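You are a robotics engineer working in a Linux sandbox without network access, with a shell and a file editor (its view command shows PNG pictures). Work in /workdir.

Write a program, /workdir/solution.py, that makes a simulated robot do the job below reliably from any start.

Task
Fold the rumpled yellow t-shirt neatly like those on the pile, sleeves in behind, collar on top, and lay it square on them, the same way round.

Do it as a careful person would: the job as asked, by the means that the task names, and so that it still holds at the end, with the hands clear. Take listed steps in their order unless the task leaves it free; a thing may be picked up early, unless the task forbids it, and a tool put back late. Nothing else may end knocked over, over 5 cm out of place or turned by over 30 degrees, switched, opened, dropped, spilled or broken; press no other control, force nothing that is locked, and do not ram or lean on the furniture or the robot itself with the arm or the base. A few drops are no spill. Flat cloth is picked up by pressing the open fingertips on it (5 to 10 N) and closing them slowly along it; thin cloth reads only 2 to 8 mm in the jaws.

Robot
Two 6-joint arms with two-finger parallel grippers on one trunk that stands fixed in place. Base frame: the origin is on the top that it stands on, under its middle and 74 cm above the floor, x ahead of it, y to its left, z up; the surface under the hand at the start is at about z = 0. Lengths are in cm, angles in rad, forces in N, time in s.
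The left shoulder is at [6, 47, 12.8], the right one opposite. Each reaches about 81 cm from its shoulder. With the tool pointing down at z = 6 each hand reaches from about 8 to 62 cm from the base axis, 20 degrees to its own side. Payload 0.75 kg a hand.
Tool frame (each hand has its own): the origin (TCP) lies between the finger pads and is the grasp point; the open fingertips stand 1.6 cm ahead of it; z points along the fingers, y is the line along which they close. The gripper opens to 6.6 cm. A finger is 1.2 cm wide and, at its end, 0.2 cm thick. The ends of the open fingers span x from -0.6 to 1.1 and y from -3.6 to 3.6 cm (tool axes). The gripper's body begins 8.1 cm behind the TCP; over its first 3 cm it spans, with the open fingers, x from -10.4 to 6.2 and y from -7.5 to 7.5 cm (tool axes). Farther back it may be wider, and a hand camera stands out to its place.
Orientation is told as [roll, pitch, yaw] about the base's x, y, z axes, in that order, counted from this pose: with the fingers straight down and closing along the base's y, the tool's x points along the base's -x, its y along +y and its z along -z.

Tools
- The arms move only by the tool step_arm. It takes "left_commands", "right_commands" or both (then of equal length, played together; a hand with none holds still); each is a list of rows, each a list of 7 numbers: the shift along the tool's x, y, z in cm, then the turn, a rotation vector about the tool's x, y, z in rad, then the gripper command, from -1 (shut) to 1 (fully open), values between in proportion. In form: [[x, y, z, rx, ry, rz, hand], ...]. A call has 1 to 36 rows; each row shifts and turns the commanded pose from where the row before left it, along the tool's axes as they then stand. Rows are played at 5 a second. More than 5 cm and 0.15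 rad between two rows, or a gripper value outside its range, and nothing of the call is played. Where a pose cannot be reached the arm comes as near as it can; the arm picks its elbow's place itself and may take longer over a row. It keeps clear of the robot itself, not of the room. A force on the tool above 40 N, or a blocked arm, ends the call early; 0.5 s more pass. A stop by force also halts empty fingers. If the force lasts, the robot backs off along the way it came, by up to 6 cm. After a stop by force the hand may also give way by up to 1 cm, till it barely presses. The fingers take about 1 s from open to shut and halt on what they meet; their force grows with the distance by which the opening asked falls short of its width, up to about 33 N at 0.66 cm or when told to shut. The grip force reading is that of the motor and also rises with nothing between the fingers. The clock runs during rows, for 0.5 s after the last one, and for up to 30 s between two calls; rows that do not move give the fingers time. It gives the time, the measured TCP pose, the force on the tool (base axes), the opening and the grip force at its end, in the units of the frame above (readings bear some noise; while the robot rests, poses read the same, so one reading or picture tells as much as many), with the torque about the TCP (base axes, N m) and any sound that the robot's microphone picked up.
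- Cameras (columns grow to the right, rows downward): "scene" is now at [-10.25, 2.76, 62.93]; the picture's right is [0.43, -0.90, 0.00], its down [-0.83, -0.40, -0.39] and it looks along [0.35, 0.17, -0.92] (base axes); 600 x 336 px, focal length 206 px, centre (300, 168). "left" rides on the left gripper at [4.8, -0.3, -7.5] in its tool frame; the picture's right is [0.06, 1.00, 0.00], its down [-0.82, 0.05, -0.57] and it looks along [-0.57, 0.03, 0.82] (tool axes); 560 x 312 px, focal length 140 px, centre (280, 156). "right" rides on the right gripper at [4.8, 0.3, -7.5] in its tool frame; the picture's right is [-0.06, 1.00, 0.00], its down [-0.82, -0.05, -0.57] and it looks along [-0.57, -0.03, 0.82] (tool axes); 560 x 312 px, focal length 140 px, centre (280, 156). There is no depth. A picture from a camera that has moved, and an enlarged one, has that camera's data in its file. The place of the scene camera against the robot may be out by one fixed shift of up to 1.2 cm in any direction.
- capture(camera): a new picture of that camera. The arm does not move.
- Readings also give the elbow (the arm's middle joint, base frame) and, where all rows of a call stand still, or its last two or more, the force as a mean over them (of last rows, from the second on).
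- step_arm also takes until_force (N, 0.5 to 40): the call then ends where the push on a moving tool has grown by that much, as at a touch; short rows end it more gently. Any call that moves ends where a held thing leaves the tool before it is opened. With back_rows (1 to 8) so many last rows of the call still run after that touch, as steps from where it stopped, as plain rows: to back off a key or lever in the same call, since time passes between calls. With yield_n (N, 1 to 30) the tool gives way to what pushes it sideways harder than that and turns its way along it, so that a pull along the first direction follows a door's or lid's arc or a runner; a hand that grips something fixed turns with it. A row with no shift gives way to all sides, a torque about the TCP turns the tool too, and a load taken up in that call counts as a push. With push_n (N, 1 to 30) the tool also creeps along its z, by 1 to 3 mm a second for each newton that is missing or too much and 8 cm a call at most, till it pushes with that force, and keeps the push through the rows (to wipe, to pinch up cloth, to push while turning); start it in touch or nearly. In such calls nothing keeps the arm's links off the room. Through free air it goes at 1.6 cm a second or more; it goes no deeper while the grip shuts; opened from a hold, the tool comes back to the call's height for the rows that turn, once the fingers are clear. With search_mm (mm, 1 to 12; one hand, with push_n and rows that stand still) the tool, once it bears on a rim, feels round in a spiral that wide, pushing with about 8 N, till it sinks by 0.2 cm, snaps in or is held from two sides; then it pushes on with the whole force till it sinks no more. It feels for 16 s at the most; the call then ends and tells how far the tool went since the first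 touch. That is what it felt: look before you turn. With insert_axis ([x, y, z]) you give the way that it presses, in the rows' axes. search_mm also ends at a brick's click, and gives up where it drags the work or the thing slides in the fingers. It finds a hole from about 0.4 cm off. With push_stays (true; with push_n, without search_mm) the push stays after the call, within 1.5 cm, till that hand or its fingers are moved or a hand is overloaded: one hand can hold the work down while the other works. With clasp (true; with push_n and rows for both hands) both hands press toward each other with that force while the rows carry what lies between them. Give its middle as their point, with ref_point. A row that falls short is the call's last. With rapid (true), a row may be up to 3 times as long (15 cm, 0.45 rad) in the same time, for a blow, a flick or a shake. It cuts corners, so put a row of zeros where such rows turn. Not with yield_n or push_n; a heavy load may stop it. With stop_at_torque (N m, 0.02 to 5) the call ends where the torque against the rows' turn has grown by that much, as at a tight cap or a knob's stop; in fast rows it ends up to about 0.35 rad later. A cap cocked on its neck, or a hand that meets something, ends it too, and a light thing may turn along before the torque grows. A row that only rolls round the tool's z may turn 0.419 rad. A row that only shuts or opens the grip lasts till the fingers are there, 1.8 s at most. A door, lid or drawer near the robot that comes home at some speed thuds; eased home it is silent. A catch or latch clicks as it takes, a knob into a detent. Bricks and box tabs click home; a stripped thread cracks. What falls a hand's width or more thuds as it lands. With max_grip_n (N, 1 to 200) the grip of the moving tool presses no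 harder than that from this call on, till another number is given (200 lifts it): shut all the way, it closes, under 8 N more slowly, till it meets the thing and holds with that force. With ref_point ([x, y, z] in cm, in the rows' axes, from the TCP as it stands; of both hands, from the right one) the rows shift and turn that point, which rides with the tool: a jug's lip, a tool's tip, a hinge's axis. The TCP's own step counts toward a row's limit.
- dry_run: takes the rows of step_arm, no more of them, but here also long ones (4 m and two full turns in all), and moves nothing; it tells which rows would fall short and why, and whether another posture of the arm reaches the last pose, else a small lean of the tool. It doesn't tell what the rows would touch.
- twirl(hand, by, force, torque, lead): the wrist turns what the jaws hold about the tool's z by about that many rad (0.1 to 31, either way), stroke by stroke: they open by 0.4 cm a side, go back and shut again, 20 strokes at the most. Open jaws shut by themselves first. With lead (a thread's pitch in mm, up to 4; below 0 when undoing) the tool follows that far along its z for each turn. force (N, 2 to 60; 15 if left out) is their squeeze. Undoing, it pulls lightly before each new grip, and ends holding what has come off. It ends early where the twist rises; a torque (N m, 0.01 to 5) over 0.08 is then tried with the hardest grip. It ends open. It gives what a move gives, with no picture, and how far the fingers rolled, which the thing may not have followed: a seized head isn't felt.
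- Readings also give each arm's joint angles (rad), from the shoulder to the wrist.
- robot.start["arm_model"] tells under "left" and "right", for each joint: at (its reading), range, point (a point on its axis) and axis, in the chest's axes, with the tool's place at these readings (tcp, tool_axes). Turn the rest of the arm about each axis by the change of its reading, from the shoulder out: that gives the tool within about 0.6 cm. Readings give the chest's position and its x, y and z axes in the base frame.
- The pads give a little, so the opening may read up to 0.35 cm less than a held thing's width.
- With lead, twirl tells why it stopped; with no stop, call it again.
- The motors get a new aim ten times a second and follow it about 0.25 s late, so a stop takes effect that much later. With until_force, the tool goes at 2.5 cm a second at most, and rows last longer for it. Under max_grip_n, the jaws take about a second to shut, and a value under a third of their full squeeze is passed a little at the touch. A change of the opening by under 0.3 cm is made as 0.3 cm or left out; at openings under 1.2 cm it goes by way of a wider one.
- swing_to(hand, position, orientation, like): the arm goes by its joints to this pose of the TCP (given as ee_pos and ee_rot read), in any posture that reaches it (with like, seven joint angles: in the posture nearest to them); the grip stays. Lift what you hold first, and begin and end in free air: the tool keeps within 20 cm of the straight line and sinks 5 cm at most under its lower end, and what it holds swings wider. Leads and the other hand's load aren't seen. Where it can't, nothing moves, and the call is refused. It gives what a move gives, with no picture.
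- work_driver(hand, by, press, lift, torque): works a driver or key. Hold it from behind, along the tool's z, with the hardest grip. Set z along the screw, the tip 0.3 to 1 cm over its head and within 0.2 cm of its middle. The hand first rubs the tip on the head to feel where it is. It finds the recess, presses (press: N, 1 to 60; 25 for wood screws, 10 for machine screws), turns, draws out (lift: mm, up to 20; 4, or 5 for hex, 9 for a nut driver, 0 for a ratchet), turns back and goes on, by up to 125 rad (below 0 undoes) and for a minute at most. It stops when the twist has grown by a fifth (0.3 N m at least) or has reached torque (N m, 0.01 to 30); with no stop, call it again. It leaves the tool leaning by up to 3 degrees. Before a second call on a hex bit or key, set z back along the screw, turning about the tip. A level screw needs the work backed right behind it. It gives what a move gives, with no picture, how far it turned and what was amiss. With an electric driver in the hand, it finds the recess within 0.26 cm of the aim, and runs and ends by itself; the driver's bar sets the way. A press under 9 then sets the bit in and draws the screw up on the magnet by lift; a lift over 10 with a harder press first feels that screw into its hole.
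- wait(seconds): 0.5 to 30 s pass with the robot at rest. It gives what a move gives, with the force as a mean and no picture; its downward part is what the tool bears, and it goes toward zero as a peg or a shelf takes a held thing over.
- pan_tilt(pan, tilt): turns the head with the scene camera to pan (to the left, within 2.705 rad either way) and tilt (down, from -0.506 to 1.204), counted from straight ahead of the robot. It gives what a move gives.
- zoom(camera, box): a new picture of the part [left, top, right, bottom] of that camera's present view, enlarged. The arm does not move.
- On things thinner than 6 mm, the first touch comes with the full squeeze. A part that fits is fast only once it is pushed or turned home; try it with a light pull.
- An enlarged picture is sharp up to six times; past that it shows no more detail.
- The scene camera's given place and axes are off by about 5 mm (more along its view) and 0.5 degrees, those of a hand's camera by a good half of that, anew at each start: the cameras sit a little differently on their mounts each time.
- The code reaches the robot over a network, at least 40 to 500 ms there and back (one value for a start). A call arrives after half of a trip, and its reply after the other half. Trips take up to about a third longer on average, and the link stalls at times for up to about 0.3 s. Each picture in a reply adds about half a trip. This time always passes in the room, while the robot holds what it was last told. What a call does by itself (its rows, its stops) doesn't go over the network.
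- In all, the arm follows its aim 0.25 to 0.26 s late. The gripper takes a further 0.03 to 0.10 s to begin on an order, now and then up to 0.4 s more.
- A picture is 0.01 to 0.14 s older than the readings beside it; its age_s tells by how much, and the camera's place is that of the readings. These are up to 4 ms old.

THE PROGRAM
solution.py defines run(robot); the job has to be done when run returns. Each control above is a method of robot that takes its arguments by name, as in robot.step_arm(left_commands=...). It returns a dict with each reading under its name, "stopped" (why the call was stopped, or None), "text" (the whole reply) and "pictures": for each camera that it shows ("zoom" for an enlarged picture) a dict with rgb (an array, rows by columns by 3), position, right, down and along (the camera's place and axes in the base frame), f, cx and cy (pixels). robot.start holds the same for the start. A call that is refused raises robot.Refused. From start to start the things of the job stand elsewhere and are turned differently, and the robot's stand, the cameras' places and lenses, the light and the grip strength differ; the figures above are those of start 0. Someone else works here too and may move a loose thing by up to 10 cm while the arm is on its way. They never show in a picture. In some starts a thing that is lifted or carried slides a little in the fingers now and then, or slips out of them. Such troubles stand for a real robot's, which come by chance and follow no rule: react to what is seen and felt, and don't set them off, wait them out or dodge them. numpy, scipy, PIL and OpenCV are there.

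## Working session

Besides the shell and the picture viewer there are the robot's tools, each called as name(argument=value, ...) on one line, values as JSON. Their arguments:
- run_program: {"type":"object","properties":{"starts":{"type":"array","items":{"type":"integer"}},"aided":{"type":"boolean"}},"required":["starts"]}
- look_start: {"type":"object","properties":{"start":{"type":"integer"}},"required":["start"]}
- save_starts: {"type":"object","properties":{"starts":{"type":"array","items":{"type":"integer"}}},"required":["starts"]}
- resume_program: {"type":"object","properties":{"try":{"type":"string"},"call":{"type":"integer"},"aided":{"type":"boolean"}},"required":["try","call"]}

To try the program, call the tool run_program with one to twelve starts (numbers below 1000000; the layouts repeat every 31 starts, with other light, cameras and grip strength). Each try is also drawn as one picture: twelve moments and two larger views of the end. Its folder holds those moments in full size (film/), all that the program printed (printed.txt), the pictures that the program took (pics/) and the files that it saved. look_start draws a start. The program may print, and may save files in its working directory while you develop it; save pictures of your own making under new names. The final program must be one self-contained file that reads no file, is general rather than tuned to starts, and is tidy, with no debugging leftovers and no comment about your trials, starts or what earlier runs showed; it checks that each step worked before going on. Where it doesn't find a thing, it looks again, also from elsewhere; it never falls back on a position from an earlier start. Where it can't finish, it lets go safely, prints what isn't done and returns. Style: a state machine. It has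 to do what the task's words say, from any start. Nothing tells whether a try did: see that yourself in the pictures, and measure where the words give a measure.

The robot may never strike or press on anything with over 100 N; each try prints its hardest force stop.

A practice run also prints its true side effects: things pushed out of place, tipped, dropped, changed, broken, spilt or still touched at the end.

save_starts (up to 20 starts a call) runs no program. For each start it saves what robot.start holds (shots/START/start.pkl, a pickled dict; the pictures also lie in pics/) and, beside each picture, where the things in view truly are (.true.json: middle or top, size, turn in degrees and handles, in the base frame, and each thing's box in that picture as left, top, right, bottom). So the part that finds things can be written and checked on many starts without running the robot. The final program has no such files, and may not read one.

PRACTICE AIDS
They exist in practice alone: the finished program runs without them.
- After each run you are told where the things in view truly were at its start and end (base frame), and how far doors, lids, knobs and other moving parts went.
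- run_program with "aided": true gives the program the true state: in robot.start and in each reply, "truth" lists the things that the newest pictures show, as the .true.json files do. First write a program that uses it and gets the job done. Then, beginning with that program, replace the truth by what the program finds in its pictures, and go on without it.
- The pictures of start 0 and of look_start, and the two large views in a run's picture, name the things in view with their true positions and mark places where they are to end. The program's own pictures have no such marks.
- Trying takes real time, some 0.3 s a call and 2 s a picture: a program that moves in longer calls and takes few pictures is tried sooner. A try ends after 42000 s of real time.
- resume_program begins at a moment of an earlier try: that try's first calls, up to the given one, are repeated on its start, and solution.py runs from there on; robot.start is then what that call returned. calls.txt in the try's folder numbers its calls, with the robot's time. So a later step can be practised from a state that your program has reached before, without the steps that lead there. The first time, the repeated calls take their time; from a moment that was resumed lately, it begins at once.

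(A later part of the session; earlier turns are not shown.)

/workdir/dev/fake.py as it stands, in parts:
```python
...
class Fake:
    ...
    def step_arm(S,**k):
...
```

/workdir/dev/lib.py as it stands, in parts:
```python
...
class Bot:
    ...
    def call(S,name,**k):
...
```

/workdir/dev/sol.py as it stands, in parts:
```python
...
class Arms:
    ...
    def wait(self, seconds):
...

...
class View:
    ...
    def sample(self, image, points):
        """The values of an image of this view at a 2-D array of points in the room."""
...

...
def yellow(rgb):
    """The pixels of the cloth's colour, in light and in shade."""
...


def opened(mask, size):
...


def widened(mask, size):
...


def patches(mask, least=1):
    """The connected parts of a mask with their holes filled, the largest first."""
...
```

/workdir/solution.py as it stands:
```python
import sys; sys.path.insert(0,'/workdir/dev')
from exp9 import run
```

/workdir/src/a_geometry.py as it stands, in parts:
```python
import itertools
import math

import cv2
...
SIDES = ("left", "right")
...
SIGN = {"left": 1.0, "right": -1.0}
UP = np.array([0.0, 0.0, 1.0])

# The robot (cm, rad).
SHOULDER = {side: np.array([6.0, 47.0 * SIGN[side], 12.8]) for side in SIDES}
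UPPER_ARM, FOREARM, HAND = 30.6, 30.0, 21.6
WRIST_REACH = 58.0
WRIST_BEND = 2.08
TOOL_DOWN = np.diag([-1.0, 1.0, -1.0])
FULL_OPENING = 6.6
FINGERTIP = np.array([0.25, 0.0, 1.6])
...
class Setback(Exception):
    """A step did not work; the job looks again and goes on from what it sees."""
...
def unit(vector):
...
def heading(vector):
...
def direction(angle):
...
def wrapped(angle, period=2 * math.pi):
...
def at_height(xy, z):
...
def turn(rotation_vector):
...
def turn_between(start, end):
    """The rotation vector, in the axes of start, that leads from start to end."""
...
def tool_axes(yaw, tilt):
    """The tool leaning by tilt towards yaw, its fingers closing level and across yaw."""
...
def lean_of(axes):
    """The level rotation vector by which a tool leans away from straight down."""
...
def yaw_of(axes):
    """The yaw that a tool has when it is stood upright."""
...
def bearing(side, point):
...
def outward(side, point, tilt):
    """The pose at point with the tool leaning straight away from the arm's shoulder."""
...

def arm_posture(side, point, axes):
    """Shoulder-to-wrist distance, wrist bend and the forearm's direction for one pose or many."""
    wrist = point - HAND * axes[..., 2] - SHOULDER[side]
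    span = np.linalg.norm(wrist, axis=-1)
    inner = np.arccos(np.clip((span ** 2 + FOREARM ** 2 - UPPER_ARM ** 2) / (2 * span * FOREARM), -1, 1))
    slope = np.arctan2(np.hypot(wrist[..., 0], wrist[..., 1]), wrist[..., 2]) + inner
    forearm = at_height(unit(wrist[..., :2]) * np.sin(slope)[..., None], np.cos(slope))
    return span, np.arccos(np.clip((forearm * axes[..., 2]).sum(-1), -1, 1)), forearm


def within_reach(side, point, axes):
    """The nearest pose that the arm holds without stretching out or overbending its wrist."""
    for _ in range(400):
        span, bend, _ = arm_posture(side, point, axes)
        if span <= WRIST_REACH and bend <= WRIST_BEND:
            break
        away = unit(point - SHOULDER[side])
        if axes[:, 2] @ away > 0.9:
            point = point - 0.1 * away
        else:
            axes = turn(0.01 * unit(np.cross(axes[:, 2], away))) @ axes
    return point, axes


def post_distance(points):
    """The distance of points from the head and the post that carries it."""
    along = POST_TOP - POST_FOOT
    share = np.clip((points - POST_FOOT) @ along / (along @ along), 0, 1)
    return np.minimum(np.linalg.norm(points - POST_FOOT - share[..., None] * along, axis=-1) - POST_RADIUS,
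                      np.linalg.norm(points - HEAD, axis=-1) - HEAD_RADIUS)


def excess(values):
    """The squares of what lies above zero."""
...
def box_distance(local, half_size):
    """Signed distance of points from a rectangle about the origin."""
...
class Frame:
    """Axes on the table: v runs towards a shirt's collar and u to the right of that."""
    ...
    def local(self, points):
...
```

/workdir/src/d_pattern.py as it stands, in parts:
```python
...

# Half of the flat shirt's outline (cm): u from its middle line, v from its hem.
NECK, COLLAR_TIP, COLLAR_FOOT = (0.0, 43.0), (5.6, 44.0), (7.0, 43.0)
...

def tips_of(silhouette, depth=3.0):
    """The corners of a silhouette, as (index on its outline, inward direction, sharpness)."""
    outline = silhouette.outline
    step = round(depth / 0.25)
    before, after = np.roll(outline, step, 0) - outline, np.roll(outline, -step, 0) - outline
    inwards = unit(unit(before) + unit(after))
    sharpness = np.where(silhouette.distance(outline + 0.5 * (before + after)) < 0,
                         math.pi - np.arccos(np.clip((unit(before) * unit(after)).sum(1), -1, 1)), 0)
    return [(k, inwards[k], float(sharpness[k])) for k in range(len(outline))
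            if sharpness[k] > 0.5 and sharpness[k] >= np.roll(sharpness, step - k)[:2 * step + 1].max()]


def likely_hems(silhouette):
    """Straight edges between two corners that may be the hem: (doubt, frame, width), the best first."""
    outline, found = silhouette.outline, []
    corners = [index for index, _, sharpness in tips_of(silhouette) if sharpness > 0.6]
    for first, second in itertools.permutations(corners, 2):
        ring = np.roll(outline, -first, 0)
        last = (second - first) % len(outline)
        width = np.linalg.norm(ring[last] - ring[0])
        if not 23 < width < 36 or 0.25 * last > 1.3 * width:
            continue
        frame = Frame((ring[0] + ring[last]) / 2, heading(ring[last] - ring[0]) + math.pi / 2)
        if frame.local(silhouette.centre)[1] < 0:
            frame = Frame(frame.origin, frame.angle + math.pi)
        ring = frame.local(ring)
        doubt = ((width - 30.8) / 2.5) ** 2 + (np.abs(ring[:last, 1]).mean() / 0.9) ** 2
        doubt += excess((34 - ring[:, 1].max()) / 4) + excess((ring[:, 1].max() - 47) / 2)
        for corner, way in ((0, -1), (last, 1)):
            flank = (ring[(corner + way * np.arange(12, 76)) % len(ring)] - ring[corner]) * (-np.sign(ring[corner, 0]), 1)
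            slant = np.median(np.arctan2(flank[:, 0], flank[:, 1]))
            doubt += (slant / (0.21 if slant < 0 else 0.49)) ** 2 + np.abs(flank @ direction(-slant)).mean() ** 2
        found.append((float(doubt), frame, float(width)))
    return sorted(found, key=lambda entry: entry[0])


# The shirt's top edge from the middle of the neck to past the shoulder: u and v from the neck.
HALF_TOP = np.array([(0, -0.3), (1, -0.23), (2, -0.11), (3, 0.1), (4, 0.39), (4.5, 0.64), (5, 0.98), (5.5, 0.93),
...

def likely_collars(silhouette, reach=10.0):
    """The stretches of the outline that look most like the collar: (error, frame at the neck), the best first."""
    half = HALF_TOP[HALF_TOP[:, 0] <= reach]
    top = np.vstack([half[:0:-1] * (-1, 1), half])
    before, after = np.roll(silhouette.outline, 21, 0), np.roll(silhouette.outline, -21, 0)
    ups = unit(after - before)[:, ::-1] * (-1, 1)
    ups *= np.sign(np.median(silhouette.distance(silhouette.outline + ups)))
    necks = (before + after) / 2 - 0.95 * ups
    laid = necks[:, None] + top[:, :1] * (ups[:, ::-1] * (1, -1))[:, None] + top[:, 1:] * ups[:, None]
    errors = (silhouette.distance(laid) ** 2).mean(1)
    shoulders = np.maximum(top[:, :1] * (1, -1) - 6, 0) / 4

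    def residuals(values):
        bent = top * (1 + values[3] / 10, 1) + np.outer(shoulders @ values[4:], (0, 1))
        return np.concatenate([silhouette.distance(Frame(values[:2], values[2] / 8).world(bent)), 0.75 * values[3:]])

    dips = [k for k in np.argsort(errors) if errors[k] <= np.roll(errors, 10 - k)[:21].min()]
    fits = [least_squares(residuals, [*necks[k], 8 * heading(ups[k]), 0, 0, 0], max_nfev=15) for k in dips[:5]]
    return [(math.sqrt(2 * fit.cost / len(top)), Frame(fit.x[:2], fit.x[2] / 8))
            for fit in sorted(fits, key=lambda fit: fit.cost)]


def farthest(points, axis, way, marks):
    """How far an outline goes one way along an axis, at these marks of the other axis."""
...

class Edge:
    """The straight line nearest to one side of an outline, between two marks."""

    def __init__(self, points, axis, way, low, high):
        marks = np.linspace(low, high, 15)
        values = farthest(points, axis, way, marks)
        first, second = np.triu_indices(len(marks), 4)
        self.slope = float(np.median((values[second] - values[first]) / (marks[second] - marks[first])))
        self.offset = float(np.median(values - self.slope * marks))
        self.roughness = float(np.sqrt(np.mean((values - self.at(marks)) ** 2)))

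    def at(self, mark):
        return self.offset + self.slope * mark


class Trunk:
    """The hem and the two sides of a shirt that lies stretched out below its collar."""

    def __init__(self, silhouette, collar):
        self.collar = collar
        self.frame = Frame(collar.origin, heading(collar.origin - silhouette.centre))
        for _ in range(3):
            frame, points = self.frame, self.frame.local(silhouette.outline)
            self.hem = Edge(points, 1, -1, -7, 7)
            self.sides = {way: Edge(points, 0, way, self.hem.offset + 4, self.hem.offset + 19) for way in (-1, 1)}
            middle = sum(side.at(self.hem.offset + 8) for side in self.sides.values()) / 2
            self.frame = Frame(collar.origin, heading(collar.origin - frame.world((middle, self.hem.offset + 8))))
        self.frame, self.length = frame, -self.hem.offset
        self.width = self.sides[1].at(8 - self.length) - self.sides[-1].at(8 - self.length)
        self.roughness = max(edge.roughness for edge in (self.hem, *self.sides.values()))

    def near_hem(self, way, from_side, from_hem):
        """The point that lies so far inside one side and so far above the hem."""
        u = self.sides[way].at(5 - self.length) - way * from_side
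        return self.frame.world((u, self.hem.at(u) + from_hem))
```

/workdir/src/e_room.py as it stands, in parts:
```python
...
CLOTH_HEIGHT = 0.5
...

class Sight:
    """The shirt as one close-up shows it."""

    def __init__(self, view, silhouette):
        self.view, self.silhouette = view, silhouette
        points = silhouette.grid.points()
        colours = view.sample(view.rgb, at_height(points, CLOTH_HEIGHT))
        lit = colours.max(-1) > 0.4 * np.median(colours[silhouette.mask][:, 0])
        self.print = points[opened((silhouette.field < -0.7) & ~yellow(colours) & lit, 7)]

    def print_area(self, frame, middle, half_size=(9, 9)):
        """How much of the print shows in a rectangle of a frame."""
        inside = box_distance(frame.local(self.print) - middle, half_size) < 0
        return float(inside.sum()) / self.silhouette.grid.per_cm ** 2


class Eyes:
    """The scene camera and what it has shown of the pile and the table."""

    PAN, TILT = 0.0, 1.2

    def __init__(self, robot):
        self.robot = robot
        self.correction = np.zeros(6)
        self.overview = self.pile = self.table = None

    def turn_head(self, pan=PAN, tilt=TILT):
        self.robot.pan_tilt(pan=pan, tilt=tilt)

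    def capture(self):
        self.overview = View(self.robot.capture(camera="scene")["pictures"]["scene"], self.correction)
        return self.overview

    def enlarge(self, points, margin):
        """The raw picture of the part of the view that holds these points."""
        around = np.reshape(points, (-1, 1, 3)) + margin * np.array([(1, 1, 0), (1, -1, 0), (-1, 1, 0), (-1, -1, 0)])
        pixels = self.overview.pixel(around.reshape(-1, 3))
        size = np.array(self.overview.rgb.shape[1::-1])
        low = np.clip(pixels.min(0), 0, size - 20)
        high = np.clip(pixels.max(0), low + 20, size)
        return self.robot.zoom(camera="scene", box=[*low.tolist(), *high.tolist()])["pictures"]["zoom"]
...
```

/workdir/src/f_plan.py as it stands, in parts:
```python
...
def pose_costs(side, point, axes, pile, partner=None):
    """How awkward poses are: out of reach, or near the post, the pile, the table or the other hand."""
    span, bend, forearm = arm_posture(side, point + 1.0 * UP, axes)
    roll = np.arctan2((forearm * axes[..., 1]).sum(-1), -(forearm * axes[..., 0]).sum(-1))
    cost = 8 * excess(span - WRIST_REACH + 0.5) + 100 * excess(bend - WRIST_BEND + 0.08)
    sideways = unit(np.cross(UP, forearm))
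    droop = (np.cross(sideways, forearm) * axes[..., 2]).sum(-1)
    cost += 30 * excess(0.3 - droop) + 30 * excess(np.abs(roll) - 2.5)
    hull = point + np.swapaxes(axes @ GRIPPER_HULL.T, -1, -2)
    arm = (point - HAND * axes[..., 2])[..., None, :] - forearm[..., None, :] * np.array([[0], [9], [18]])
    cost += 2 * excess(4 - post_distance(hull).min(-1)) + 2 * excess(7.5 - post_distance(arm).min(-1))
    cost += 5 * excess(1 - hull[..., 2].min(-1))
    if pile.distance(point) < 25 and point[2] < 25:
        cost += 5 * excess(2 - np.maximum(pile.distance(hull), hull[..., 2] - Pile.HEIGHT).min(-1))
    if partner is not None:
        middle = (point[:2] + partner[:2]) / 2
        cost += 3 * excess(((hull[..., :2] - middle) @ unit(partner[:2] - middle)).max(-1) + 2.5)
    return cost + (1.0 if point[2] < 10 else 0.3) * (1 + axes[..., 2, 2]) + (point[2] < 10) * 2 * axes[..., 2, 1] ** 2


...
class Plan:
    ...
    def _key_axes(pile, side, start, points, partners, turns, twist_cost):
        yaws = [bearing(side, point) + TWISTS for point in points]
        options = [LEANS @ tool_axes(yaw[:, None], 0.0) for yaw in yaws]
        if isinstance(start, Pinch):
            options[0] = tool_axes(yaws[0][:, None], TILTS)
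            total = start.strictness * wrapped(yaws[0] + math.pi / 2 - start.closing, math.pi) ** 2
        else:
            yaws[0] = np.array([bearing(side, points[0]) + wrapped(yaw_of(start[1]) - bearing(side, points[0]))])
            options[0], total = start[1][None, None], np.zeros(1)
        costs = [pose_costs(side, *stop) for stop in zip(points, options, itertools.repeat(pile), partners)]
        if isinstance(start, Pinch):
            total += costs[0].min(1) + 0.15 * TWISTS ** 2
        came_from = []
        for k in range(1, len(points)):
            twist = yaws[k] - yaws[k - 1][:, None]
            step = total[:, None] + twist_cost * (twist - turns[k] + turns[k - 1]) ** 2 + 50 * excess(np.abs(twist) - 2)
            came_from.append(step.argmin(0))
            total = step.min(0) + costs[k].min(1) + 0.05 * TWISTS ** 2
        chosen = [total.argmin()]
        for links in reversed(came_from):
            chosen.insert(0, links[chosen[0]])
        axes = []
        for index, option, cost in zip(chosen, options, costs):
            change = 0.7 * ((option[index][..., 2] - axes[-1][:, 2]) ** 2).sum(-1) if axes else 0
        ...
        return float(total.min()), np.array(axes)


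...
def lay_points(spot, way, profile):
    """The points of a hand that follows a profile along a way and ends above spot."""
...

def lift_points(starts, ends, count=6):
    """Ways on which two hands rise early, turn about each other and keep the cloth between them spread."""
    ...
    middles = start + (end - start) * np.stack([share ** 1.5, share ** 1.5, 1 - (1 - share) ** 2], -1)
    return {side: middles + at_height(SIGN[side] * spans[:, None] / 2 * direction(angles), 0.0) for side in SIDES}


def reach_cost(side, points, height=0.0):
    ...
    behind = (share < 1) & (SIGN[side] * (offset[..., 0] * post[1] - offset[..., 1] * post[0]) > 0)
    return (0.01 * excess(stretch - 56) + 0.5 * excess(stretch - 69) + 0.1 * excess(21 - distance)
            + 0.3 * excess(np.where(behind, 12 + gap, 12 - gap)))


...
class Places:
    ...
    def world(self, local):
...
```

View /workdir/view/a.png

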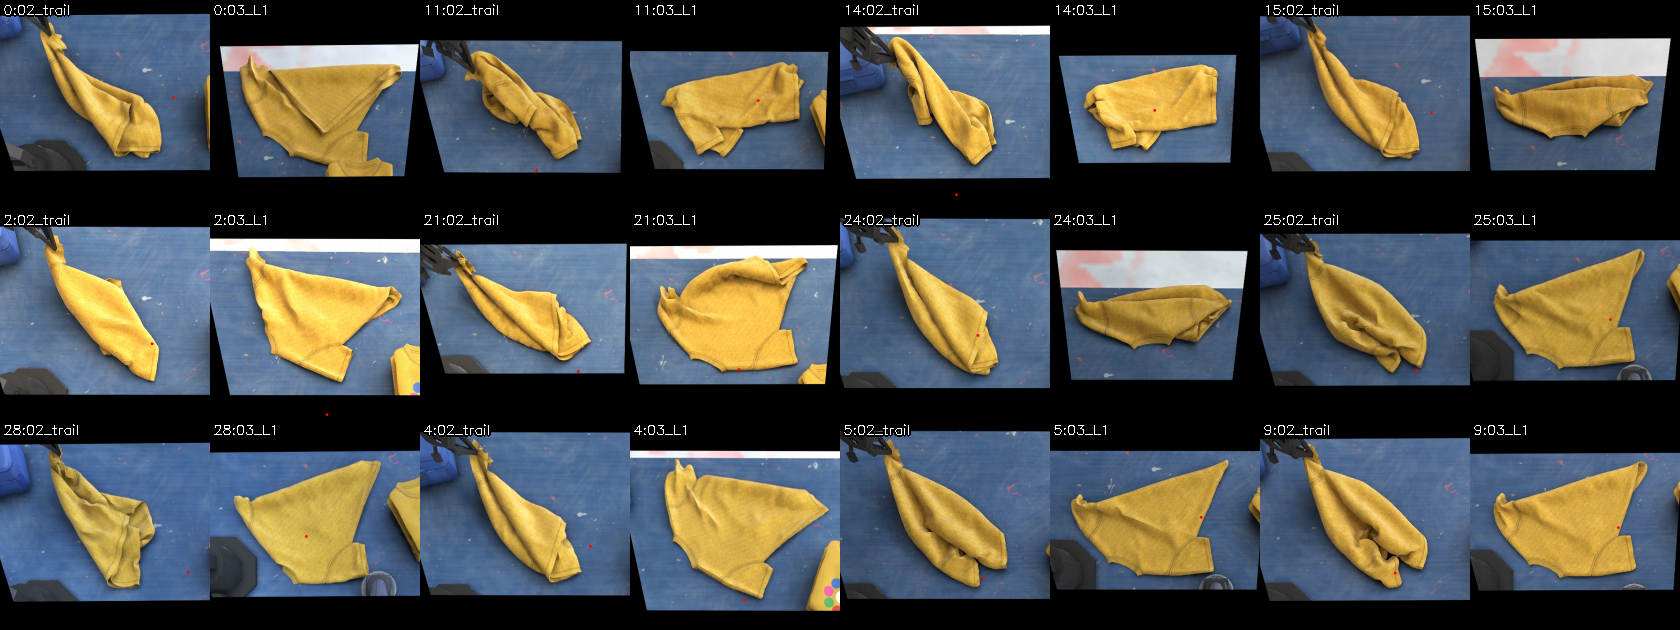

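```bash
cd /workdir; cut -c1-420 runs/011_start28/log.txt | head -50; cat runs/011_start28/calls.txt | tr '\n' ';' | cut -c1-1500; grep -h "STOP" runs/0*/log.txt | cut -c1-200 | sed 's/[0-9]\+/N/g' | sort | uniq -c
```

```text
{'prof': 'B', 'stretch': 3, 'trans': 'M', 'speed': 4}
cal 4 [-0.6  0.3  0. ] 0.11597119809215749 [np.float64(-0.6491378133610958), np.float64(0.2860934070016619), np.float64(0.04811312421756748), np.float64(-0.010345004508141282), np.float64(0.0004617689693046509), np.float64(-0.005082898495618291)]
   strips {(1, 0): (12.0, [30.0, 16.0], 38), (1, 1): (22.5, [15.0, 15.0], -68), (-1, 0): (10.7, [31.0, 18.0], 7), (-1, 1): (18.0, [27.0, 20.0], -60)}
   survey cpu 0.2
[13] 10s look L0 area=356 ([[13.9, 12.4, 0.1], [12.2, 18.9, 0.1], [11.1, 23.0, 0.5], [16.6, 4.6, 0.1]], [15.5, 24.6, 0.1], 0.24, 7.3)
   collar 0.30 hems [50.7]
   trail [1.5, 22.9] [28.5 50.1] 75.0
   plan tip cost 0.3 {'left': [(-64, 0), (-61, 72), (-27, 24)]}
[15] 19s/527 pinch tip | l [19.1  4.4  0.1] e=[1.  0.1 0.6] w=0.45
[19] 27s look trail area=573 ([[11.4, 30.0, 0.2], [15.1, 22.4, 0.2], [19.5, 19.4, 0.1], [27.4, 50.7, 4.9]], [32.6, 33.3, 0.2], 0.36, 8.1)
   d 37.44203522951176 [3.1, 11.2] [36.3 21.8] 14.999999999999998
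   plan low cost 0.5 {'left': [(-27, 24), (-30, 24), (-31, 12)], 'right': [(86, 30), (94, 24), (85, 24)]}
[22] 37s/1930 pinch low | r [22.2 19.2  0. ] e=[ 0.4 -0.4  0.6] w=0.23
[24] 41s/2252 SETBACK the left hand fell short of its pose | l [12.9 41.4 28.2] e=[0. 0. 0.] w=0.38 q=[-0.9 -1.1  2.1  0.5  2.1 -1.1] F=[ 1.1 -0.4 -3.6] | r [14.2  5.3 27.2] e=[ 7.8 10.9 -5.3] w=0.23 q=[ 1.4  0.3  1.1  0.1  1.3 -0.2] F=[ 2.1 10.3  3.4]
time: 40.8
left_ee_pos: [12.68, 41.82, 29.74]
left_ee_rot: [-0.141, -0.421, -0.536]
left_ft_force: [1.1, -0.4, -3.6]
left_wrist_torque: [0.1, -0.07, 0.18]
left_grip_width: 0.38
left_grasp_force: 33.1
left_joint angles: [-0.857, -1.086, 0.0, 2.105, 0.522, 2.131, -1.143]
left_elbow: [-9.52, 29.02, 32.
[29] 47s/2639 SETBACK the left hand fell short of its pose | l [17.5 40.3 28.2] e=[0. 0. 0.] w=3.47 q=[ 0.3 -0.9  2.   0.1  1.7 -0.2] F=[-2.2  4.1 -5. ] | r [26.   5.6 25.8] e=[-7.  52.6  1.8] w=3.55 q=[1.2 0.5 0.8 0.1 1.4 0.1] F=[ -5.7 -11.7  -6.3]
time: 47.2
left_ee_pos: [17.29, 40.56, 29.8]
left_ee_rot: [-0.089, -0.326, -0.48]
left_ft_force: [-2.2, 4.1, -5.0]
left_wrist_torque: [-0.04, 0.1, -0.12]
left_grip_width: 3.47
left_grasp_force: 0.0
left_joint angles: [0.288, -0.923, 0.0, 2.046, 0.15, 1.712, -0.164]
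left_elbow: [-13.52, 52.79, 35.7]

[35] 53s look L1 area=389 ([[9.1, 35.5, 0.2], [13.7, 13.5, 0.2], [14.8, 7.0, 0.1], [20.2, 47.4, 0.1]], [18.6, 28.0, 0.3], 0.26, 7.7)
   collar 0.28 hems [39.1, 44.9, 69.4]
   trail [1.5, 22.9] [28.5 50.1] 75.0
   plan tip cost 0.3 {'left': [(-72, 0), (-66, 72), (-32, 24)]}
[38] 61s/3304 pinch tip | l [15.1  8.9  0.1] e=[ 1.4 -0.4  0.6] w=0.29
[42] 69s look trail area=533 ([[14.2, 23.8, 0.2], [21.2, 29.2, 0.3], [29.1, 50.0, 6.8], [17.7, 10.2, 0.7]], [14.8, 32.1, 0.7], 0.36, 7.6)
   d 44.25709466646401 [6.0, 14.9] [56.7 16.1] -7.499999999999999
   plan low cost 0.2 {'left': [(-32, 24), (-19, 24), (-15, 12)], 'right': [(62, 10), (60, 24), (51, 24)]}
[45] 78s/4125 pinch low | r [20.2 11.9 -0. ] e=[1.  1.1 0.6] w=0.31
[52] 91s look L2 area=1079 ([[25.8, 4.4, 0.2], [29.1, 34.2, 0.7], [60.0, 36.1, 0.8], [51.8, -7.0, 0.9]], [44.8, 17.2, 0.7], 0.69, 3.5)
   collar 0.40 hems [1.6, 7.2, 14.7]
   hem flip True [(157.9, 5.8), (4.7, 4.7)] [35.1 15.1] 142.5
   plan hem cost 1.5 {'left': [(-89, 10), (-84, 24), (-72, 24)], 'right': [(63, 10), (44, 84), (46, 24)]}
Traceback (most recent call last):
  File "/workdir/dev/exp9.py", line 186, in run
    try: x.run()
1 1.1 s pan_tilt;2 2.6 s step_arm;3 2.8 s capture;4 5.3 s step_arm;5 5.5 s zoom;6 5.7 s zoom;7 7.9 s step_arm;8 8.1 s zoom;9 8.3 s zoom;10 10.5 s step_arm;11 10.6 s capture;12 11.2 s capture;13 11.5 s zoom;14 15.0 s step_arm;15 18.9 s step_arm;16 22.7 s step_arm;17 27.2 s step_arm;18 27.3 s capture;19 27.6 s zoom;20 32.2 s step_arm;21 33.0 s step_arm;22 36.7 s step_arm;23 40.0 s step_arm;24 40.8 s step_arm;25 41.0 s capture;26 43.1 s step_arm;27 44.4 s step_arm;28 45.5 s step_arm;29 47.2 s step_arm;30 47.4 s capture;31 48.5 s step_arm;32 49.7 s step_arm;33 52.8 s step_arm;34 52.9 s capture;35 53.3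 s zoom;36 56.9 s step_arm;37 57.8 s step_arm;38 60.6 s step_arm;39 64.5 s step_arm;40 68.9 s step_arm;41 69.1 s capture;42 69.5 s zoom;43 73.7 s step_arm;44 74.5 s step_arm;45 78.2 s step_arm;46 81.5 s step_arm;47 85.2 s step_arm;48 86.6 s step_arm;49 87.9 s step_arm;50 91.0 s step_arm;51 91.1 s capture;52 91.5 s zoom;53 95.5 s step_arm;54 96.3 s step_arm;
      1    STOP N stopped in row N (left hand): the held thing left the tool; the commanded pose is now the measured one
      1    STOP N stopped in row N (right hand): the force on the tool passed its limit at N N (the readings are from after the stop) (hand on the other arm); the commanded pose is now the measured one
```

```bash
cd /workdir; grep -rh -i -E "short|cannot|could not|stuck|clear of" runs/00[1-9]*/printed.txt runs/0*/log.txt | cut -c1-330 | sort | uniq | head -20; cat dev/build.py dev/mont.py
```

```text
    raise Setback(f"the {side} hand fell short of its pose")
14.8078453540802 {'stopped': None, 'text': 'left hand would fall short: row 2 (row 2: the arm is stretched; short by 7.4 cm and 0.0 rad; no clear posture reaches the last pose from here)', 'left hand would fall short': 'row 2 (row 2: the arm is stretched; short by 7.4 cm and 0.0 rad; no clear posture reaches the last pose from h
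[24] 41s/2252 SETBACK the left hand fell short of its pose | l [12.9 41.4 28.2] e=[0. 0. 0.] w=0.38 q=[-0.9 -1.1  2.1  0.5  2.1 -1.1] F=[ 1.1 -0.4 -3.6] | r [14.2  5.3 27.2] e=[ 7.8 10.9 -5.3] w=0.23 q=[ 1.4  0.3  1.1  0.1  1.3 -0.2] F=[ 2.1 10.3  3.4]
[29] 47s/2639 SETBACK the left hand fell short of its pose | l [17.5 40.3 28.2] e=[0. 0. 0.] w=3.47 q=[ 0.3 -0.9  2.   0.1  1.7 -0.2] F=[-2.2  4.1 -5. ] | r [26.   5.6 25.8] e=[-7.  52.6  1.8] w=3.55 q=[1.2 0.5 0.8 0.1 1.4 0.1] F=[ -5.7 -11.7  -6.3]
[51] 135s/2555 SETBACK the left hand fell short of its pose | l [ 8.6 21.4  5.3] e=[0. 0. 0.] w=0.26 q=[ 1.6 -0.3  2.5 -0.2  0.8  0.7] F=[ 1.2 -1.2  3.8] | r [ -0.5 -10.5   6.1] e=[ 6.1 -2.1  4.6] w=0.26 q=[ 1.8  0.   2.1 -0.2  0.8  0. ] F=[ 2.7 -6.7 -1.7]
sol.Setback: the left hand fell short of its pose
sol.Setback: the right hand fell short of its pose
import glob
s=''.join(open(f).read() for f in sorted(glob.glob('/workdir/src/*.py')))
open('/workdir/dev/sol.py','w').write(s)
import sys,cv2,numpy as np
def mont(ims,cols,w=None,labels=None):
    if w: ims=[cv2.resize(i,(w,int(round(i.shape[0]*w/i.shape[1]))),interpolation=cv2.INTER_AREA if i.shape[1]>w else cv2.INTER_CUBIC) for i in ims]
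    H=max(i.shape[0] for i in ims);W=max(i.shape[1] for i in ims)
    rows=(len(ims)+cols-1)//cols
    out=np.zeros((rows*H,cols*W,3),np.uint8)
    for k,i in enumerate(ims):
        r,c=divmod(k,cols)
        out[r*H:r*H+i.shape[0],c*W:c*W+i.shape[1]]=i
        if labels:
            cv2.putText(out,str(labels[k]),(c*W+3,r*H+14),0,0.45,(0,0,0),3)
            cv2.putText(out,str(labels[k]),(c*W+3,r*H+14),0,0.45,(255,255,255),1)
    return out
if __name__=='__main__':
    out,cols,w=sys.argv[1],int(sys.argv[2]),int(sys.argv[3])
    fs=sys.argv[4:]
    cv2.imwrite(out,mont([cv2.imread(f) for f in fs],cols,w,[f[-28:] for f in fs]))
```

```bash
cd /workdir; cp -r src old/src_011; python - <<'E'
import pickle
s=pickle.load(open('shots/0/start.pkl','rb'))
print(s.keys())
for j in s['arm_model']['left']['joints'] if 'joints' in s['arm_model']['left'] else [s['arm_model']['left']]: print(j)
E
```

```text
dict_keys(['stopped', 'text', 'time', 'left_ee_pos', 'left_ee_rot', 'left_ft_force', 'left_wrist_torque', 'left_grip_width', 'left_grasp_force', 'left_joint angles', 'left_elbow', 'right_ee_pos', 'right_ee_rot', 'right_ft_force', 'right_wrist_torque', 'right_grip_width', 'right_grasp_force', 'right_joint angles', 'right_elbow', 'chest position', 'chest axes', 'head pan, tilt', 'pictures', 'arm_model'])
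{'at': [0.50475, -0.2515, 0.0, 1.44199, 0.0, 1.9703, 0.5037], 'range': [[-3.05433, 3.05433], [-1.81514, 1.22173], [0.0, 0.0], [0.03491, 3.10669], [-3.05433, 3.05433], [-1.8326, 2.19911], [-3.05433, 3.05433]], 'point': [[6.0, 47.0, -4.8], [6.0, 47.0, 0.0], [6.0, 47.0, 0.0], [4.51, 47.82, 30.54], [20.77, 38.84, 37.97], [28.89, 34.35, 41.68], [28.72, 34.45, 31.21]], 'axis': [[0.0, 0.0, -1.0], [0.4837, 0.8753, 0.0], [0.0, 0.0, 0.0], [0.4837, 0.8753, 0.0], [-0.8127, 0.4491, -0.3713], [0.4836, 0.8753, 0.0], [0.0168, -0.0093, 0.9998]], 'slides': [False, False, False, False, False, False, False], 'tcp': [28.57, 34.54, 21.71], 'tool_axes': [[-0.9999, 0.0003, 0.016], [0.0005, 1.0, 0.0093], [-0.016, 0.0093, -0.9998]]}
```

```bash
cd /workdir; python - <<'E'
import re
p='src/a_geometry.py'; s=open(p).read()
s=s.replace('''import itertools
import math
''','''import enum
import itertools
import math
''')
s=s.replace('''WRIST_REACH = 58.0
WRIST_BEND = 2.08
''','''WRIST_REACH, WRIST_BEND, STOOP = 59.0, 2.08, 1.2
''')
s=s.replace('''UP = np.array([0.0, 0.0, 1.0])
''','''UP = np.array([0.0, 0.0, 1.0])
QUARTER = math.pi / 2
''')
a=s.index('def arm_posture'); b=s.index('def post_distance')
s=s[:a]+'''def arm_posture(side, point, axes):
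    """Shoulder-to-wrist distance, upper arm's stoop, wrist's bend and forearm's direction for poses."""
    wrist = point - HAND * axes[..., 2] - SHOULDER[side]
    span = np.linalg.norm(wrist, axis=-1)
    inner = np.arccos(np.clip((span ** 2 + FOREARM ** 2 - UPPER_ARM ** 2) / (2 * span * FOREARM), -1, 1))
    slope = np.arctan2(np.hypot(wrist[..., 0], wrist[..., 1]), wrist[..., 2])
    forearm = at_height(unit(wrist[..., :2]) * np.sin(slope + inner)[..., None], np.cos(slope + inner))
    return span, slope - inner, np.arccos(np.clip((forearm * axes[..., 2]).sum(-1), -1, 1)), forearm


def within_reach(side, point, axes):
    """The nearest pose that the arm holds without stretching out or overbending its wrist."""
    for _ in range(400):
        span, stoop, bend, _ = arm_posture(side, point, axes)
        if span <= WRIST_REACH and stoop <= STOOP and bend <= WRIST_BEND:
            break
        away = unit(point - SHOULDER[side])
        if axes[:, 2] @ away > 0.9:
            point = point - 0.1 * away
        else:
            axes = turn(0.01 * unit(np.cross(axes[:, 2], away))) @ axes
    return point, axes


'''+s[b:]
s+='''
    def moved(self, local=(0.0, 0.0), twist=0.0):
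        return Frame(self.world(local), self.angle + twist)
'''
open(p,'w').write(s)
E
cat > src/b_motion.py <<'E'


# ---------------------------------------------------------------- motion

class Arms:
    """Moves both hands through poses, each the fingertips' place and the tool's axes in the base frame.

    Rows are queued, and flush() plays them in short calls.
    """

    ROW_SHIFT, ROW_TURN, ROWS_PER_CALL = 4.5, 0.14, 18
    LARGEST_LAG = 4.5

    def __init__(self, robot):
        self.robot = robot
        self.reading = robot.start
        self.rows = []
        self.aim = {side: self.pose(side) for side in SIDES}
        self.opening = {side: self.width(side) for side in SIDES}

    def pose(self, side):
        axes = Rotation.from_euler("xyz", self.reading[side + "_ee_rot"]).as_matrix() @ TOOL_DOWN
        return np.array(self.reading[side + "_ee_pos"], float) + axes @ FINGERTIP, axes

    def place(self, side):
        return self.pose(side)[0]

    def lag(self, side):
        """How far the soft joints have left a hand from its aim."""
        return self.place(side) - self.aim[side][0]

    def width(self, side):
        return float(self.reading[side + "_grip_width"])

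    def holds_cloth(self, side):
        return self.opening[side] == 0 and 0.04 < self.width(side) < 2.5

    def resync(self):
        """Starts afresh from where the hands are measured to be."""
        self.rows = []
        self.reading = self.robot.wait(seconds=0.5)
        self.aim = {side: self.pose(side) for side in SIDES}
        self.opening = {side: 0.0 if self.width(side) < 1.2 else self.width(side) for side in SIDES}

    def step(self, poses=None, openings=None):
        """Queues one row."""
        row = {}
        for side in SIDES:
            (point, axes), opening = self.aim[side], self.opening[side]
            self.aim[side] = next_point, next_axes = (poses or {}).get(side, (point, axes))
            self.opening[side] = (openings or {}).get(side, opening)
            shift = next_point - point - (next_axes - axes) @ FINGERTIP
            grip = min(2 * self.opening[side] / FULL_OPENING - 1, 1)
            command = [float(value) for value in (*(axes.T @ shift), *turn_between(axes, next_axes), grip)]
            row[side] = command, next_point, side in (poses or {}) or side in (openings or {})
        self.rows.append(row)

    def pause(self, sides, rows):
        for _ in range(rows):
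            self.step({side: self.aim[side] for side in sides})

    def flush(self):
        rows, self.rows = self.rows, []
        size = math.ceil(len(rows) / math.ceil(len(rows) / self.ROWS_PER_CALL))
        for part in (rows[first:first + size] for first in range(0, len(rows), size)):
            sides = [side for side in SIDES if any(row[side][2] for row in part)]
            self.reading = self.robot.step_arm(**{side + "_commands": [row[side][0] for row in part] for side in sides})
            if self.reading["stopped"]:
                raise Setback("a move was stopped: " + str(self.reading["stopped"]))
            if any(np.linalg.norm(self.place(side) - part[-1][side][1]) > self.LARGEST_LAG for side in sides):
                raise Setback("a hand fell short of its pose")

    def queue(self, ways, speed=ROW_SHIFT, openings=None):
        """Queues the hands' lists of (point, axes or None) to be gone through together, at speed cm a row."""
        here = {side: self.aim[side] for side in ways}
        fine = []
        for index in range(max(map(len, ways.values()))):
            goal = {}
            for side, way in ways.items():
                point, axes = way[min(index, len(way) - 1)]
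                goal[side] = np.asarray(point, float), here[side][1] if axes is None else axes
            count = 1 + int(8 * self._rows_needed(here, goal, speed))
            fine += [{side: within_reach(side, *pose) for side, pose in poses.items()}
                     for poses in self._between(here, goal, count)]
            here = goal
        for poses, following in zip(fine, fine[1:] + [None]):
            if following is None or self._rows_needed(self.aim, following, speed) > 1:
                count = 1 + int(self._rows_needed(self.aim, poses, self.ROW_SHIFT))
                for row in self._between(self.aim, poses, count):
                    self.step(row, openings)

    def move(self, ways, speed=ROW_SHIFT, openings=None):
        self.queue(ways, speed, openings)
        self.flush()

    @staticmethod
    def _between(starts, ends, count):
        lines = {side: (*starts[side], point - starts[side][0], turn_between(starts[side][1], axes))
                 for side, (point, axes) in ends.items()}
        return [{side: (point + share * shift, axes @ turn(share * twist))
                 for side, (point, axes, shift, twist) in lines.items()} for share in np.arange(1, count + 1) / count]

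    def _rows_needed(self, starts, ends, speed):
        return max(max(np.linalg.norm(point - starts[side][0]) / speed,
                       np.linalg.norm(turn_between(starts[side][1], axes)) / self.ROW_TURN)
                   for side, (point, axes) in ends.items())

    def swing(self, side, point, axes):
        """Goes to a pose by the joints, which frees a stuck arm and makes its aim exact again."""
        angles = Rotation.from_matrix(axes @ TOOL_DOWN).as_euler("xyz")
        self.reading = self.robot.swing_to(hand=side, position=(point - axes @ FINGERTIP).tolist(),
                                           orientation=angles.tolist(), like=[0.0, -0.3, 0.0, 1.7, 0.0, 1.7, 0.0])
        self.aim[side] = (point, axes) if np.linalg.norm(self.place(side) - point) < 3 else self.pose(side)
E
cat > src/g_hands.py <<'E'


# ---------------------------------------------------------------- handling cloth

class Hands:
    """Pinches cloth, carries it and lets go of it."""

    TRAVEL_HEIGHT, HOVER_HEIGHT = 13.0, 2.6
    PRESS_DEPTH = 0.6
    REST = {side: outward(side, (33, 47 * SIGN[side], 24), 0.0) for side in SIDES}

    def __init__(self, arms):
        self.arms = arms

    def _route(self, side, point, axes):
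        """A way to a pose above the things on the table, turning the wrist the way that is free."""
        start, start_axes = self.arms.aim[side]
        start = at_height(start, max(start[2], self.TRAVEL_HEIGHT))
        end = at_height(point, max(point[2] + 2, self.TRAVEL_HEIGHT) if point[2] < self.TRAVEL_HEIGHT else point[2])
        middle = (start + end) / 2
        middle[0] = max(middle[0], min(20.0, 34.0 - abs(middle[1])))
        middle = clear_of_shoulder(side, middle)
        twists = [wrapped(yaw_of(each) - bearing(side, place)) for place, each in ((start, start_axes), (end, axes))]
        lean = (lean_of(start_axes) + lean_of(axes)) / 2
        halfway = turn(lean) @ tool_axes(bearing(side, middle) + sum(twists) / 2, 0.0)
        return [(start, start_axes), (middle, halfway), (end, axes), (point, axes)]

    def go(self, poses, openings=None):
        self.arms.move({side: self._route(side, *pose) for side, pose in poses.items()}, openings=openings)

    def park(self):
        """Takes the hands out of the camera's view, keeping most of their twist."""
        poses = {}
        for side in SIDES:
            (point, axes), rest = self.arms.aim[side], self.REST[side][0]
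            if np.linalg.norm(point - rest) > 1:
                twist = np.clip(wrapped(yaw_of(axes) - bearing(side, point)), -1.6, 1.6)
                poses[side] = rest, tool_axes(bearing(side, rest) + twist, 0.0)
        if poses:
            self.go(poses)

    def pinch(self, poses, opening):
        """Pinches the cloth at these poses; a hand that gets none tries once more, wider and harder."""
        arms = self.arms
        points = {side: point for side, (point, _) in poses.items()}
        self.go({side: (point + self.HOVER_HEIGHT * UP, axes) for side, (point, axes) in poses.items()},
                dict.fromkeys(poses, opening))
        self._press_and_shut(points, self.PRESS_DEPTH)
        empty = {side: point for side, point in points.items() if not arms.holds_cloth(side)}
        if empty:
            arms.move({side: [(point + rise * UP, None) for rise in (6, self.HOVER_HEIGHT)] for side, point in empty.items()},
                      2.0, dict.fromkeys(empty, opening + 1))
            self._press_and_shut(empty, self.PRESS_DEPTH + 0.5)
        if not all(arms.holds_cloth(side) for side in poses):
            raise Setback("the fingers caught no cloth")

    def _press_and_shut(self, points, depth):
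        """Lowers the hovering fingertips onto the cloth, presses by the joints' give and shuts them slowly."""
        arms = self.arms
        lags = {side: arms.lag(side) for side in points}
        if max(np.linalg.norm(lag[:2]) for lag in lags.values()) > 0.8:
            arms.move({side: [(at_height(point - lags[side], arms.aim[side][0][2] - 0.7), None)]
                       for side, point in points.items()})
            lags = {side: arms.lag(side) for side in points}
        arms.move({side: [(point - lags[side] + rise * UP, None) for rise in (0.9, -0.5)]
                   for side, point in points.items()}, 1.5)
        pressed = {side: arms.place(side)[2] - lags[side][2] - depth for side in points}
        arms.queue({side: [(at_height(arms.aim[side][0], height), None)] for side, height in pressed.items()})
        arms.pause(points, 1)
        openings = dict(arms.opening)
        for share in (0.6, 0.3, 0.0):
            arms.step(openings={side: share * openings[side] for side in points})
        arms.flush()

    def carry(self, leg, speed, rest=0):
        """Takes the held cloth along a leg of a plan, lets it come to rest and makes sure that it is still held."""
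        self.arms.queue(leg, speed)
        self.arms.pause(leg, rest)
        self.arms.flush()
        if not all(self.arms.holds_cloth(side) for side in leg):
            raise Setback("the cloth slipped out of the fingers")

    def lay(self, leg, speed, exact=1):
        """Carries along a leg, making up for the joints' lag on its last few points."""
        self.carry({side: poses[:-exact] for side, poses in leg.items()}, speed)
        lags = {side: np.clip(self.arms.lag(side), -2, 2) for side in leg}
        self.carry({side: [(point - lags[side], axes) for point, axes in poses[-exact:]] for side, poses in leg.items()},
                   min(speed, 2.0))

    def let_go(self, sides, opening=3.5, sweep=(0.0, 0.0)):
        """Opens the fingers and lifts them clear, after sweeping the pinched ridge flat if asked."""
        arms = self.arms
        arms.step(openings=dict.fromkeys(sides, opening))
        arms.pause(sides, 1)
        swept = {side: arms.aim[side][0] + at_height(sweep, 0.0) for side in sides}
        arms.queue({side: [(point, None), (point + 3 * UP - 2 * arms.aim[side][1][:, 2], None)]
                    for side, point in swept.items()}, 2.0)

    def spread_and_let_go(self, opening):
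        """Opens the fingers with their tips on the table, which draws the pinched ridge out again."""
        arms = self.arms
        arms.queue({side: [(arms.aim[side][0] - (arms.place(side)[2] + 0.2) * UP, None)] for side in SIDES}, 1.0)
        for share in (0.37, 0.7):
            arms.step(openings=dict.fromkeys(SIDES, share * opening))
        self.let_go(SIDES, opening)
E
python - <<'E'
p='/workdir/src/d_pattern.py'; s=open(p).read()
a=s.index('# Half of the flat'); b=s.index('def tips_of')
s=s[:a]+'''# The flat shirt (cm): u from its middle line, v from the middle of its neck.
LENGTH, HALF_WIDTH, PRINT_DEPTH = 43.2, 15.3, 14.6
HALF_OUTLINE = np.array([(0, -0.2), (5.6, 0.8), (7, -0.2), (13.2, -2.9), (24.5, -10.2), (18.8, -18.7),
                         (HALF_WIDTH, -17.2), (HALF_WIDTH, -LENGTH)])
OUTLINE = np.vstack([HALF_OUTLINE, HALF_OUTLINE[:0:-1] * (-1, 1)])
HALF_TOP = np.array([(0, -0.3), (1, -0.23), (2, -0.11), (3, 0.1), (4, 0.39), (4.5, 0.64), (5, 0.98), (5.5, 0.93),
                     (6, 0.54), (6.5, 0.06), (7, -0.19), (8, -0.66), (9, -1.12), (10, -1.53), (14, -3.5)])


'''+s[b:]
a=s.index("# The shirt's top edge"); b=s.index('def likely_collars')
s=s[:a]+s[b:]
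s=s.replace('heading(ring[last] - ring[0]) + math.pi / 2','heading(ring[last] - ring[0]) + QUARTER')
a=s.index('class Edge:')
s=s[:a]+'''class Edge:
    """The straight line nearest to one side of an outline, between two marks."""

    def __init__(self, points, axis, way, low, high):
        marks = np.linspace(low, high, 25)
        values = farthest(points, axis, way, marks)
        first, second = np.triu_indices(len(marks), 6)
        self.slope = float(np.median((values[second] - values[first]) / (marks[second] - marks[first] + 1e-6)))
        self.offset = float(np.median(values - self.slope * marks))
        self.roughness = float(np.sqrt(np.mean((values - self.at(marks)) ** 2)))
        self.bulge = float(np.max(way * (values - self.at(marks))))

    def at(self, mark):
        return self.offset + self.slope * mark


class Trunk:
    """The hem and the sides of a shirt that lies face up; the sides named in folded are turned under.

    Its frame has its origin at the neck and runs along the shirt's middle line, or, with both sides
    folded, along the strip's edges.
    """

    def __init__(self, silhouette, neck, folded=()):
        frame = self.neck = neck
        for _ in range(4):
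            self.frame, points = frame, frame.local(silhouette.outline)
            self.hem = Edge(points, 1, -1, -6, 6)
            self.length = -self.hem.offset
            self.sides = {way: Edge(points, 0, way, 3 - self.length, -4 if way in folded else 19 - self.length)
                          for way in (-1, 1)}
            level = 8 - self.length
            middles = [side.at(level) - way * HALF_WIDTH for way, side in self.sides.items() if way not in folded]
            slope = np.mean(middles) / level if middles else np.mean([side.slope for side in self.sides.values()])
            frame = frame.moved(twist=-math.atan(slope))
        self.top = float(points[:, 1].max())

    def reach(self, way, v):
        """How far out one side lies at this level."""
        return way * self.sides[way].at(v)

    def width(self, v):
        return self.reach(1, v) + self.reach(-1, v)
'''
open(p,'w').write(s)

p='/workdir/src/e_room.py'; s=open(p).read()
a=s.index('class Sight:'); b=s.index('class Eyes:')
s=s[:a]+'''class Sight:
    """The shirt as one close-up shows it: its silhouette and what shows of its print."""

    WHOLE_PRINT = 38.0

    def __init__(self, view, silhouette, height=CLOTH_HEIGHT):
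        self.view, self.silhouette = view, silhouette
        points = silhouette.grid.points()
        colours = view.sample(view.rgb, at_height(points, height))
        lit = colours.max(-1) > 0.4 * np.median(colours[silhouette.mask][:, 0])
        marks = opened((silhouette.field < -0.7) & ~yellow(colours) & lit, 7)
        groups = patches(widened(marks, 15))
        self.print = points[marks & groups[0]] if groups else np.zeros((0, 2))
        self.print_middle = None
        if len(self.print) > self.WHOLE_PRINT * silhouette.grid.per_cm ** 2:
            self.print_middle = np.array(cv2.minEnclosingCircle(self.print.astype(np.float32))[0])

    def print_area(self, frame, middle, half_size=(9, 9)):
        """How much of the print shows in a rectangle of a frame."""
        inside = box_distance(frame.local(self.print) - middle, half_size) < 0
        return float(inside.sum()) / self.silhouette.grid.per_cm ** 2

    def collar_above_print(self, reach):
        """The frame of the collar that fits with the place of the print, or None."""
        if self.print_middle is None:
            return None
        for error, collar in likely_collars(self.silhouette, reach):
            if error < 0.36 and np.linalg.norm((collar.local(self.print_middle) + (0, PRINT_DEPTH)) / (4, 2.5)) < 1:
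                return collar
        return None

    def neck(self, angle):
        """The frame at the neck of a folded shirt that points about this way, or None."""
        if self.print_middle is None:
            return None
        frame = Frame(self.print_middle, angle)
        frame = frame.moved((0, farthest(frame.local(self.silhouette.outline), 1, 1, [0])[0] + 0.3))
        collar = self.collar_above_print(8)
        if collar is not None and np.linalg.norm(collar.origin - frame.origin) < 3.5:
            return Frame(collar.origin, angle)
        return frame


'''+s[b:]
open(p,'w').write(s)

p='/workdir/src/f_plan.py'; s=open(p).read()
s=s.replace('''    span, bend, forearm = arm_posture(side, point + 1.0 * UP, axes)
''','''    span, stoop, bend, forearm = arm_posture(side, point + 1.0 * UP, axes)
''')
s=s.replace('''    cost = 8 * excess(span - WRIST_REACH + 0.5) + 100 * excess(bend - WRIST_BEND + 0.08)
''','''    cost = 8 * excess(span - WRIST_REACH + 0.3) + 0.1 * excess(span - 55) + 1000 * excess(stoop - STOOP + 0.02)
    cost += 100 * excess(bend - WRIST_BEND + 0.08)
''')
s=s.replace('''    cost += 2 * excess(4 - post_distance(hull)''','''    cost += 0.2 * excess(16 - np.linalg.norm(arm[..., 0, :2] - SHOULDER[side][:2], axis=-1))
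    cost += 2 * excess(4 - post_distance(hull)''')
s=s.replace('yaws[0] + math.pi / 2 - start','yaws[0] + QUARTER - start')
s=s.replace('''def lift_points(''','''def clear_of_shoulder(side, points):
    """Points pushed out of the zone above a shoulder in which the arm would have to whirl round."""
    offset = points[..., :2] - SHOULDER[side][:2]
    return points + at_height(unit(offset) * np.maximum(20 - np.linalg.norm(offset, axis=-1, keepdims=True), 0), 0.0)


def lift_points(''')
s=s.replace('''    return {side: middles + at_height(SIGN[side] * spans[:, None] / 2 * direction(angles), 0.0) for side in SIDES}
''','''    ways = {side: middles + at_height(SIGN[side] * spans[:, None] / 2 * direction(angles), 0.0) for side in SIDES}
    detour = sum(clear_of_shoulder(side, way) - way for side, way in ways.items()) * (share < 1)[:, None]
    return {side: way + detour for side, way in ways.items()}


def hang_and_lay(starts, ends, way, profile):
    """Two legs: from the pinches up into a hang, and from there down along a profile to the ends."""
    lay = {side: lay_points(ends[side], way, profile) for side in SIDES}
    raised = {side: at_height(starts[side], max(starts[side][2], 3) + 1) for side in SIDES}
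    lift = lift_points(raised, {side: lay[side][0] for side in SIDES})
    return [{side: np.vstack([raised[side], lift[side]]) for side in SIDES}, {side: lay[side][1:] for side in SIDES}]
''')
s=s.replace('0.1 * excess(21 - distance)','0.2 * excess(22 - distance)')
open(p,'w').write(s)
E
```

```text
(no output)
```

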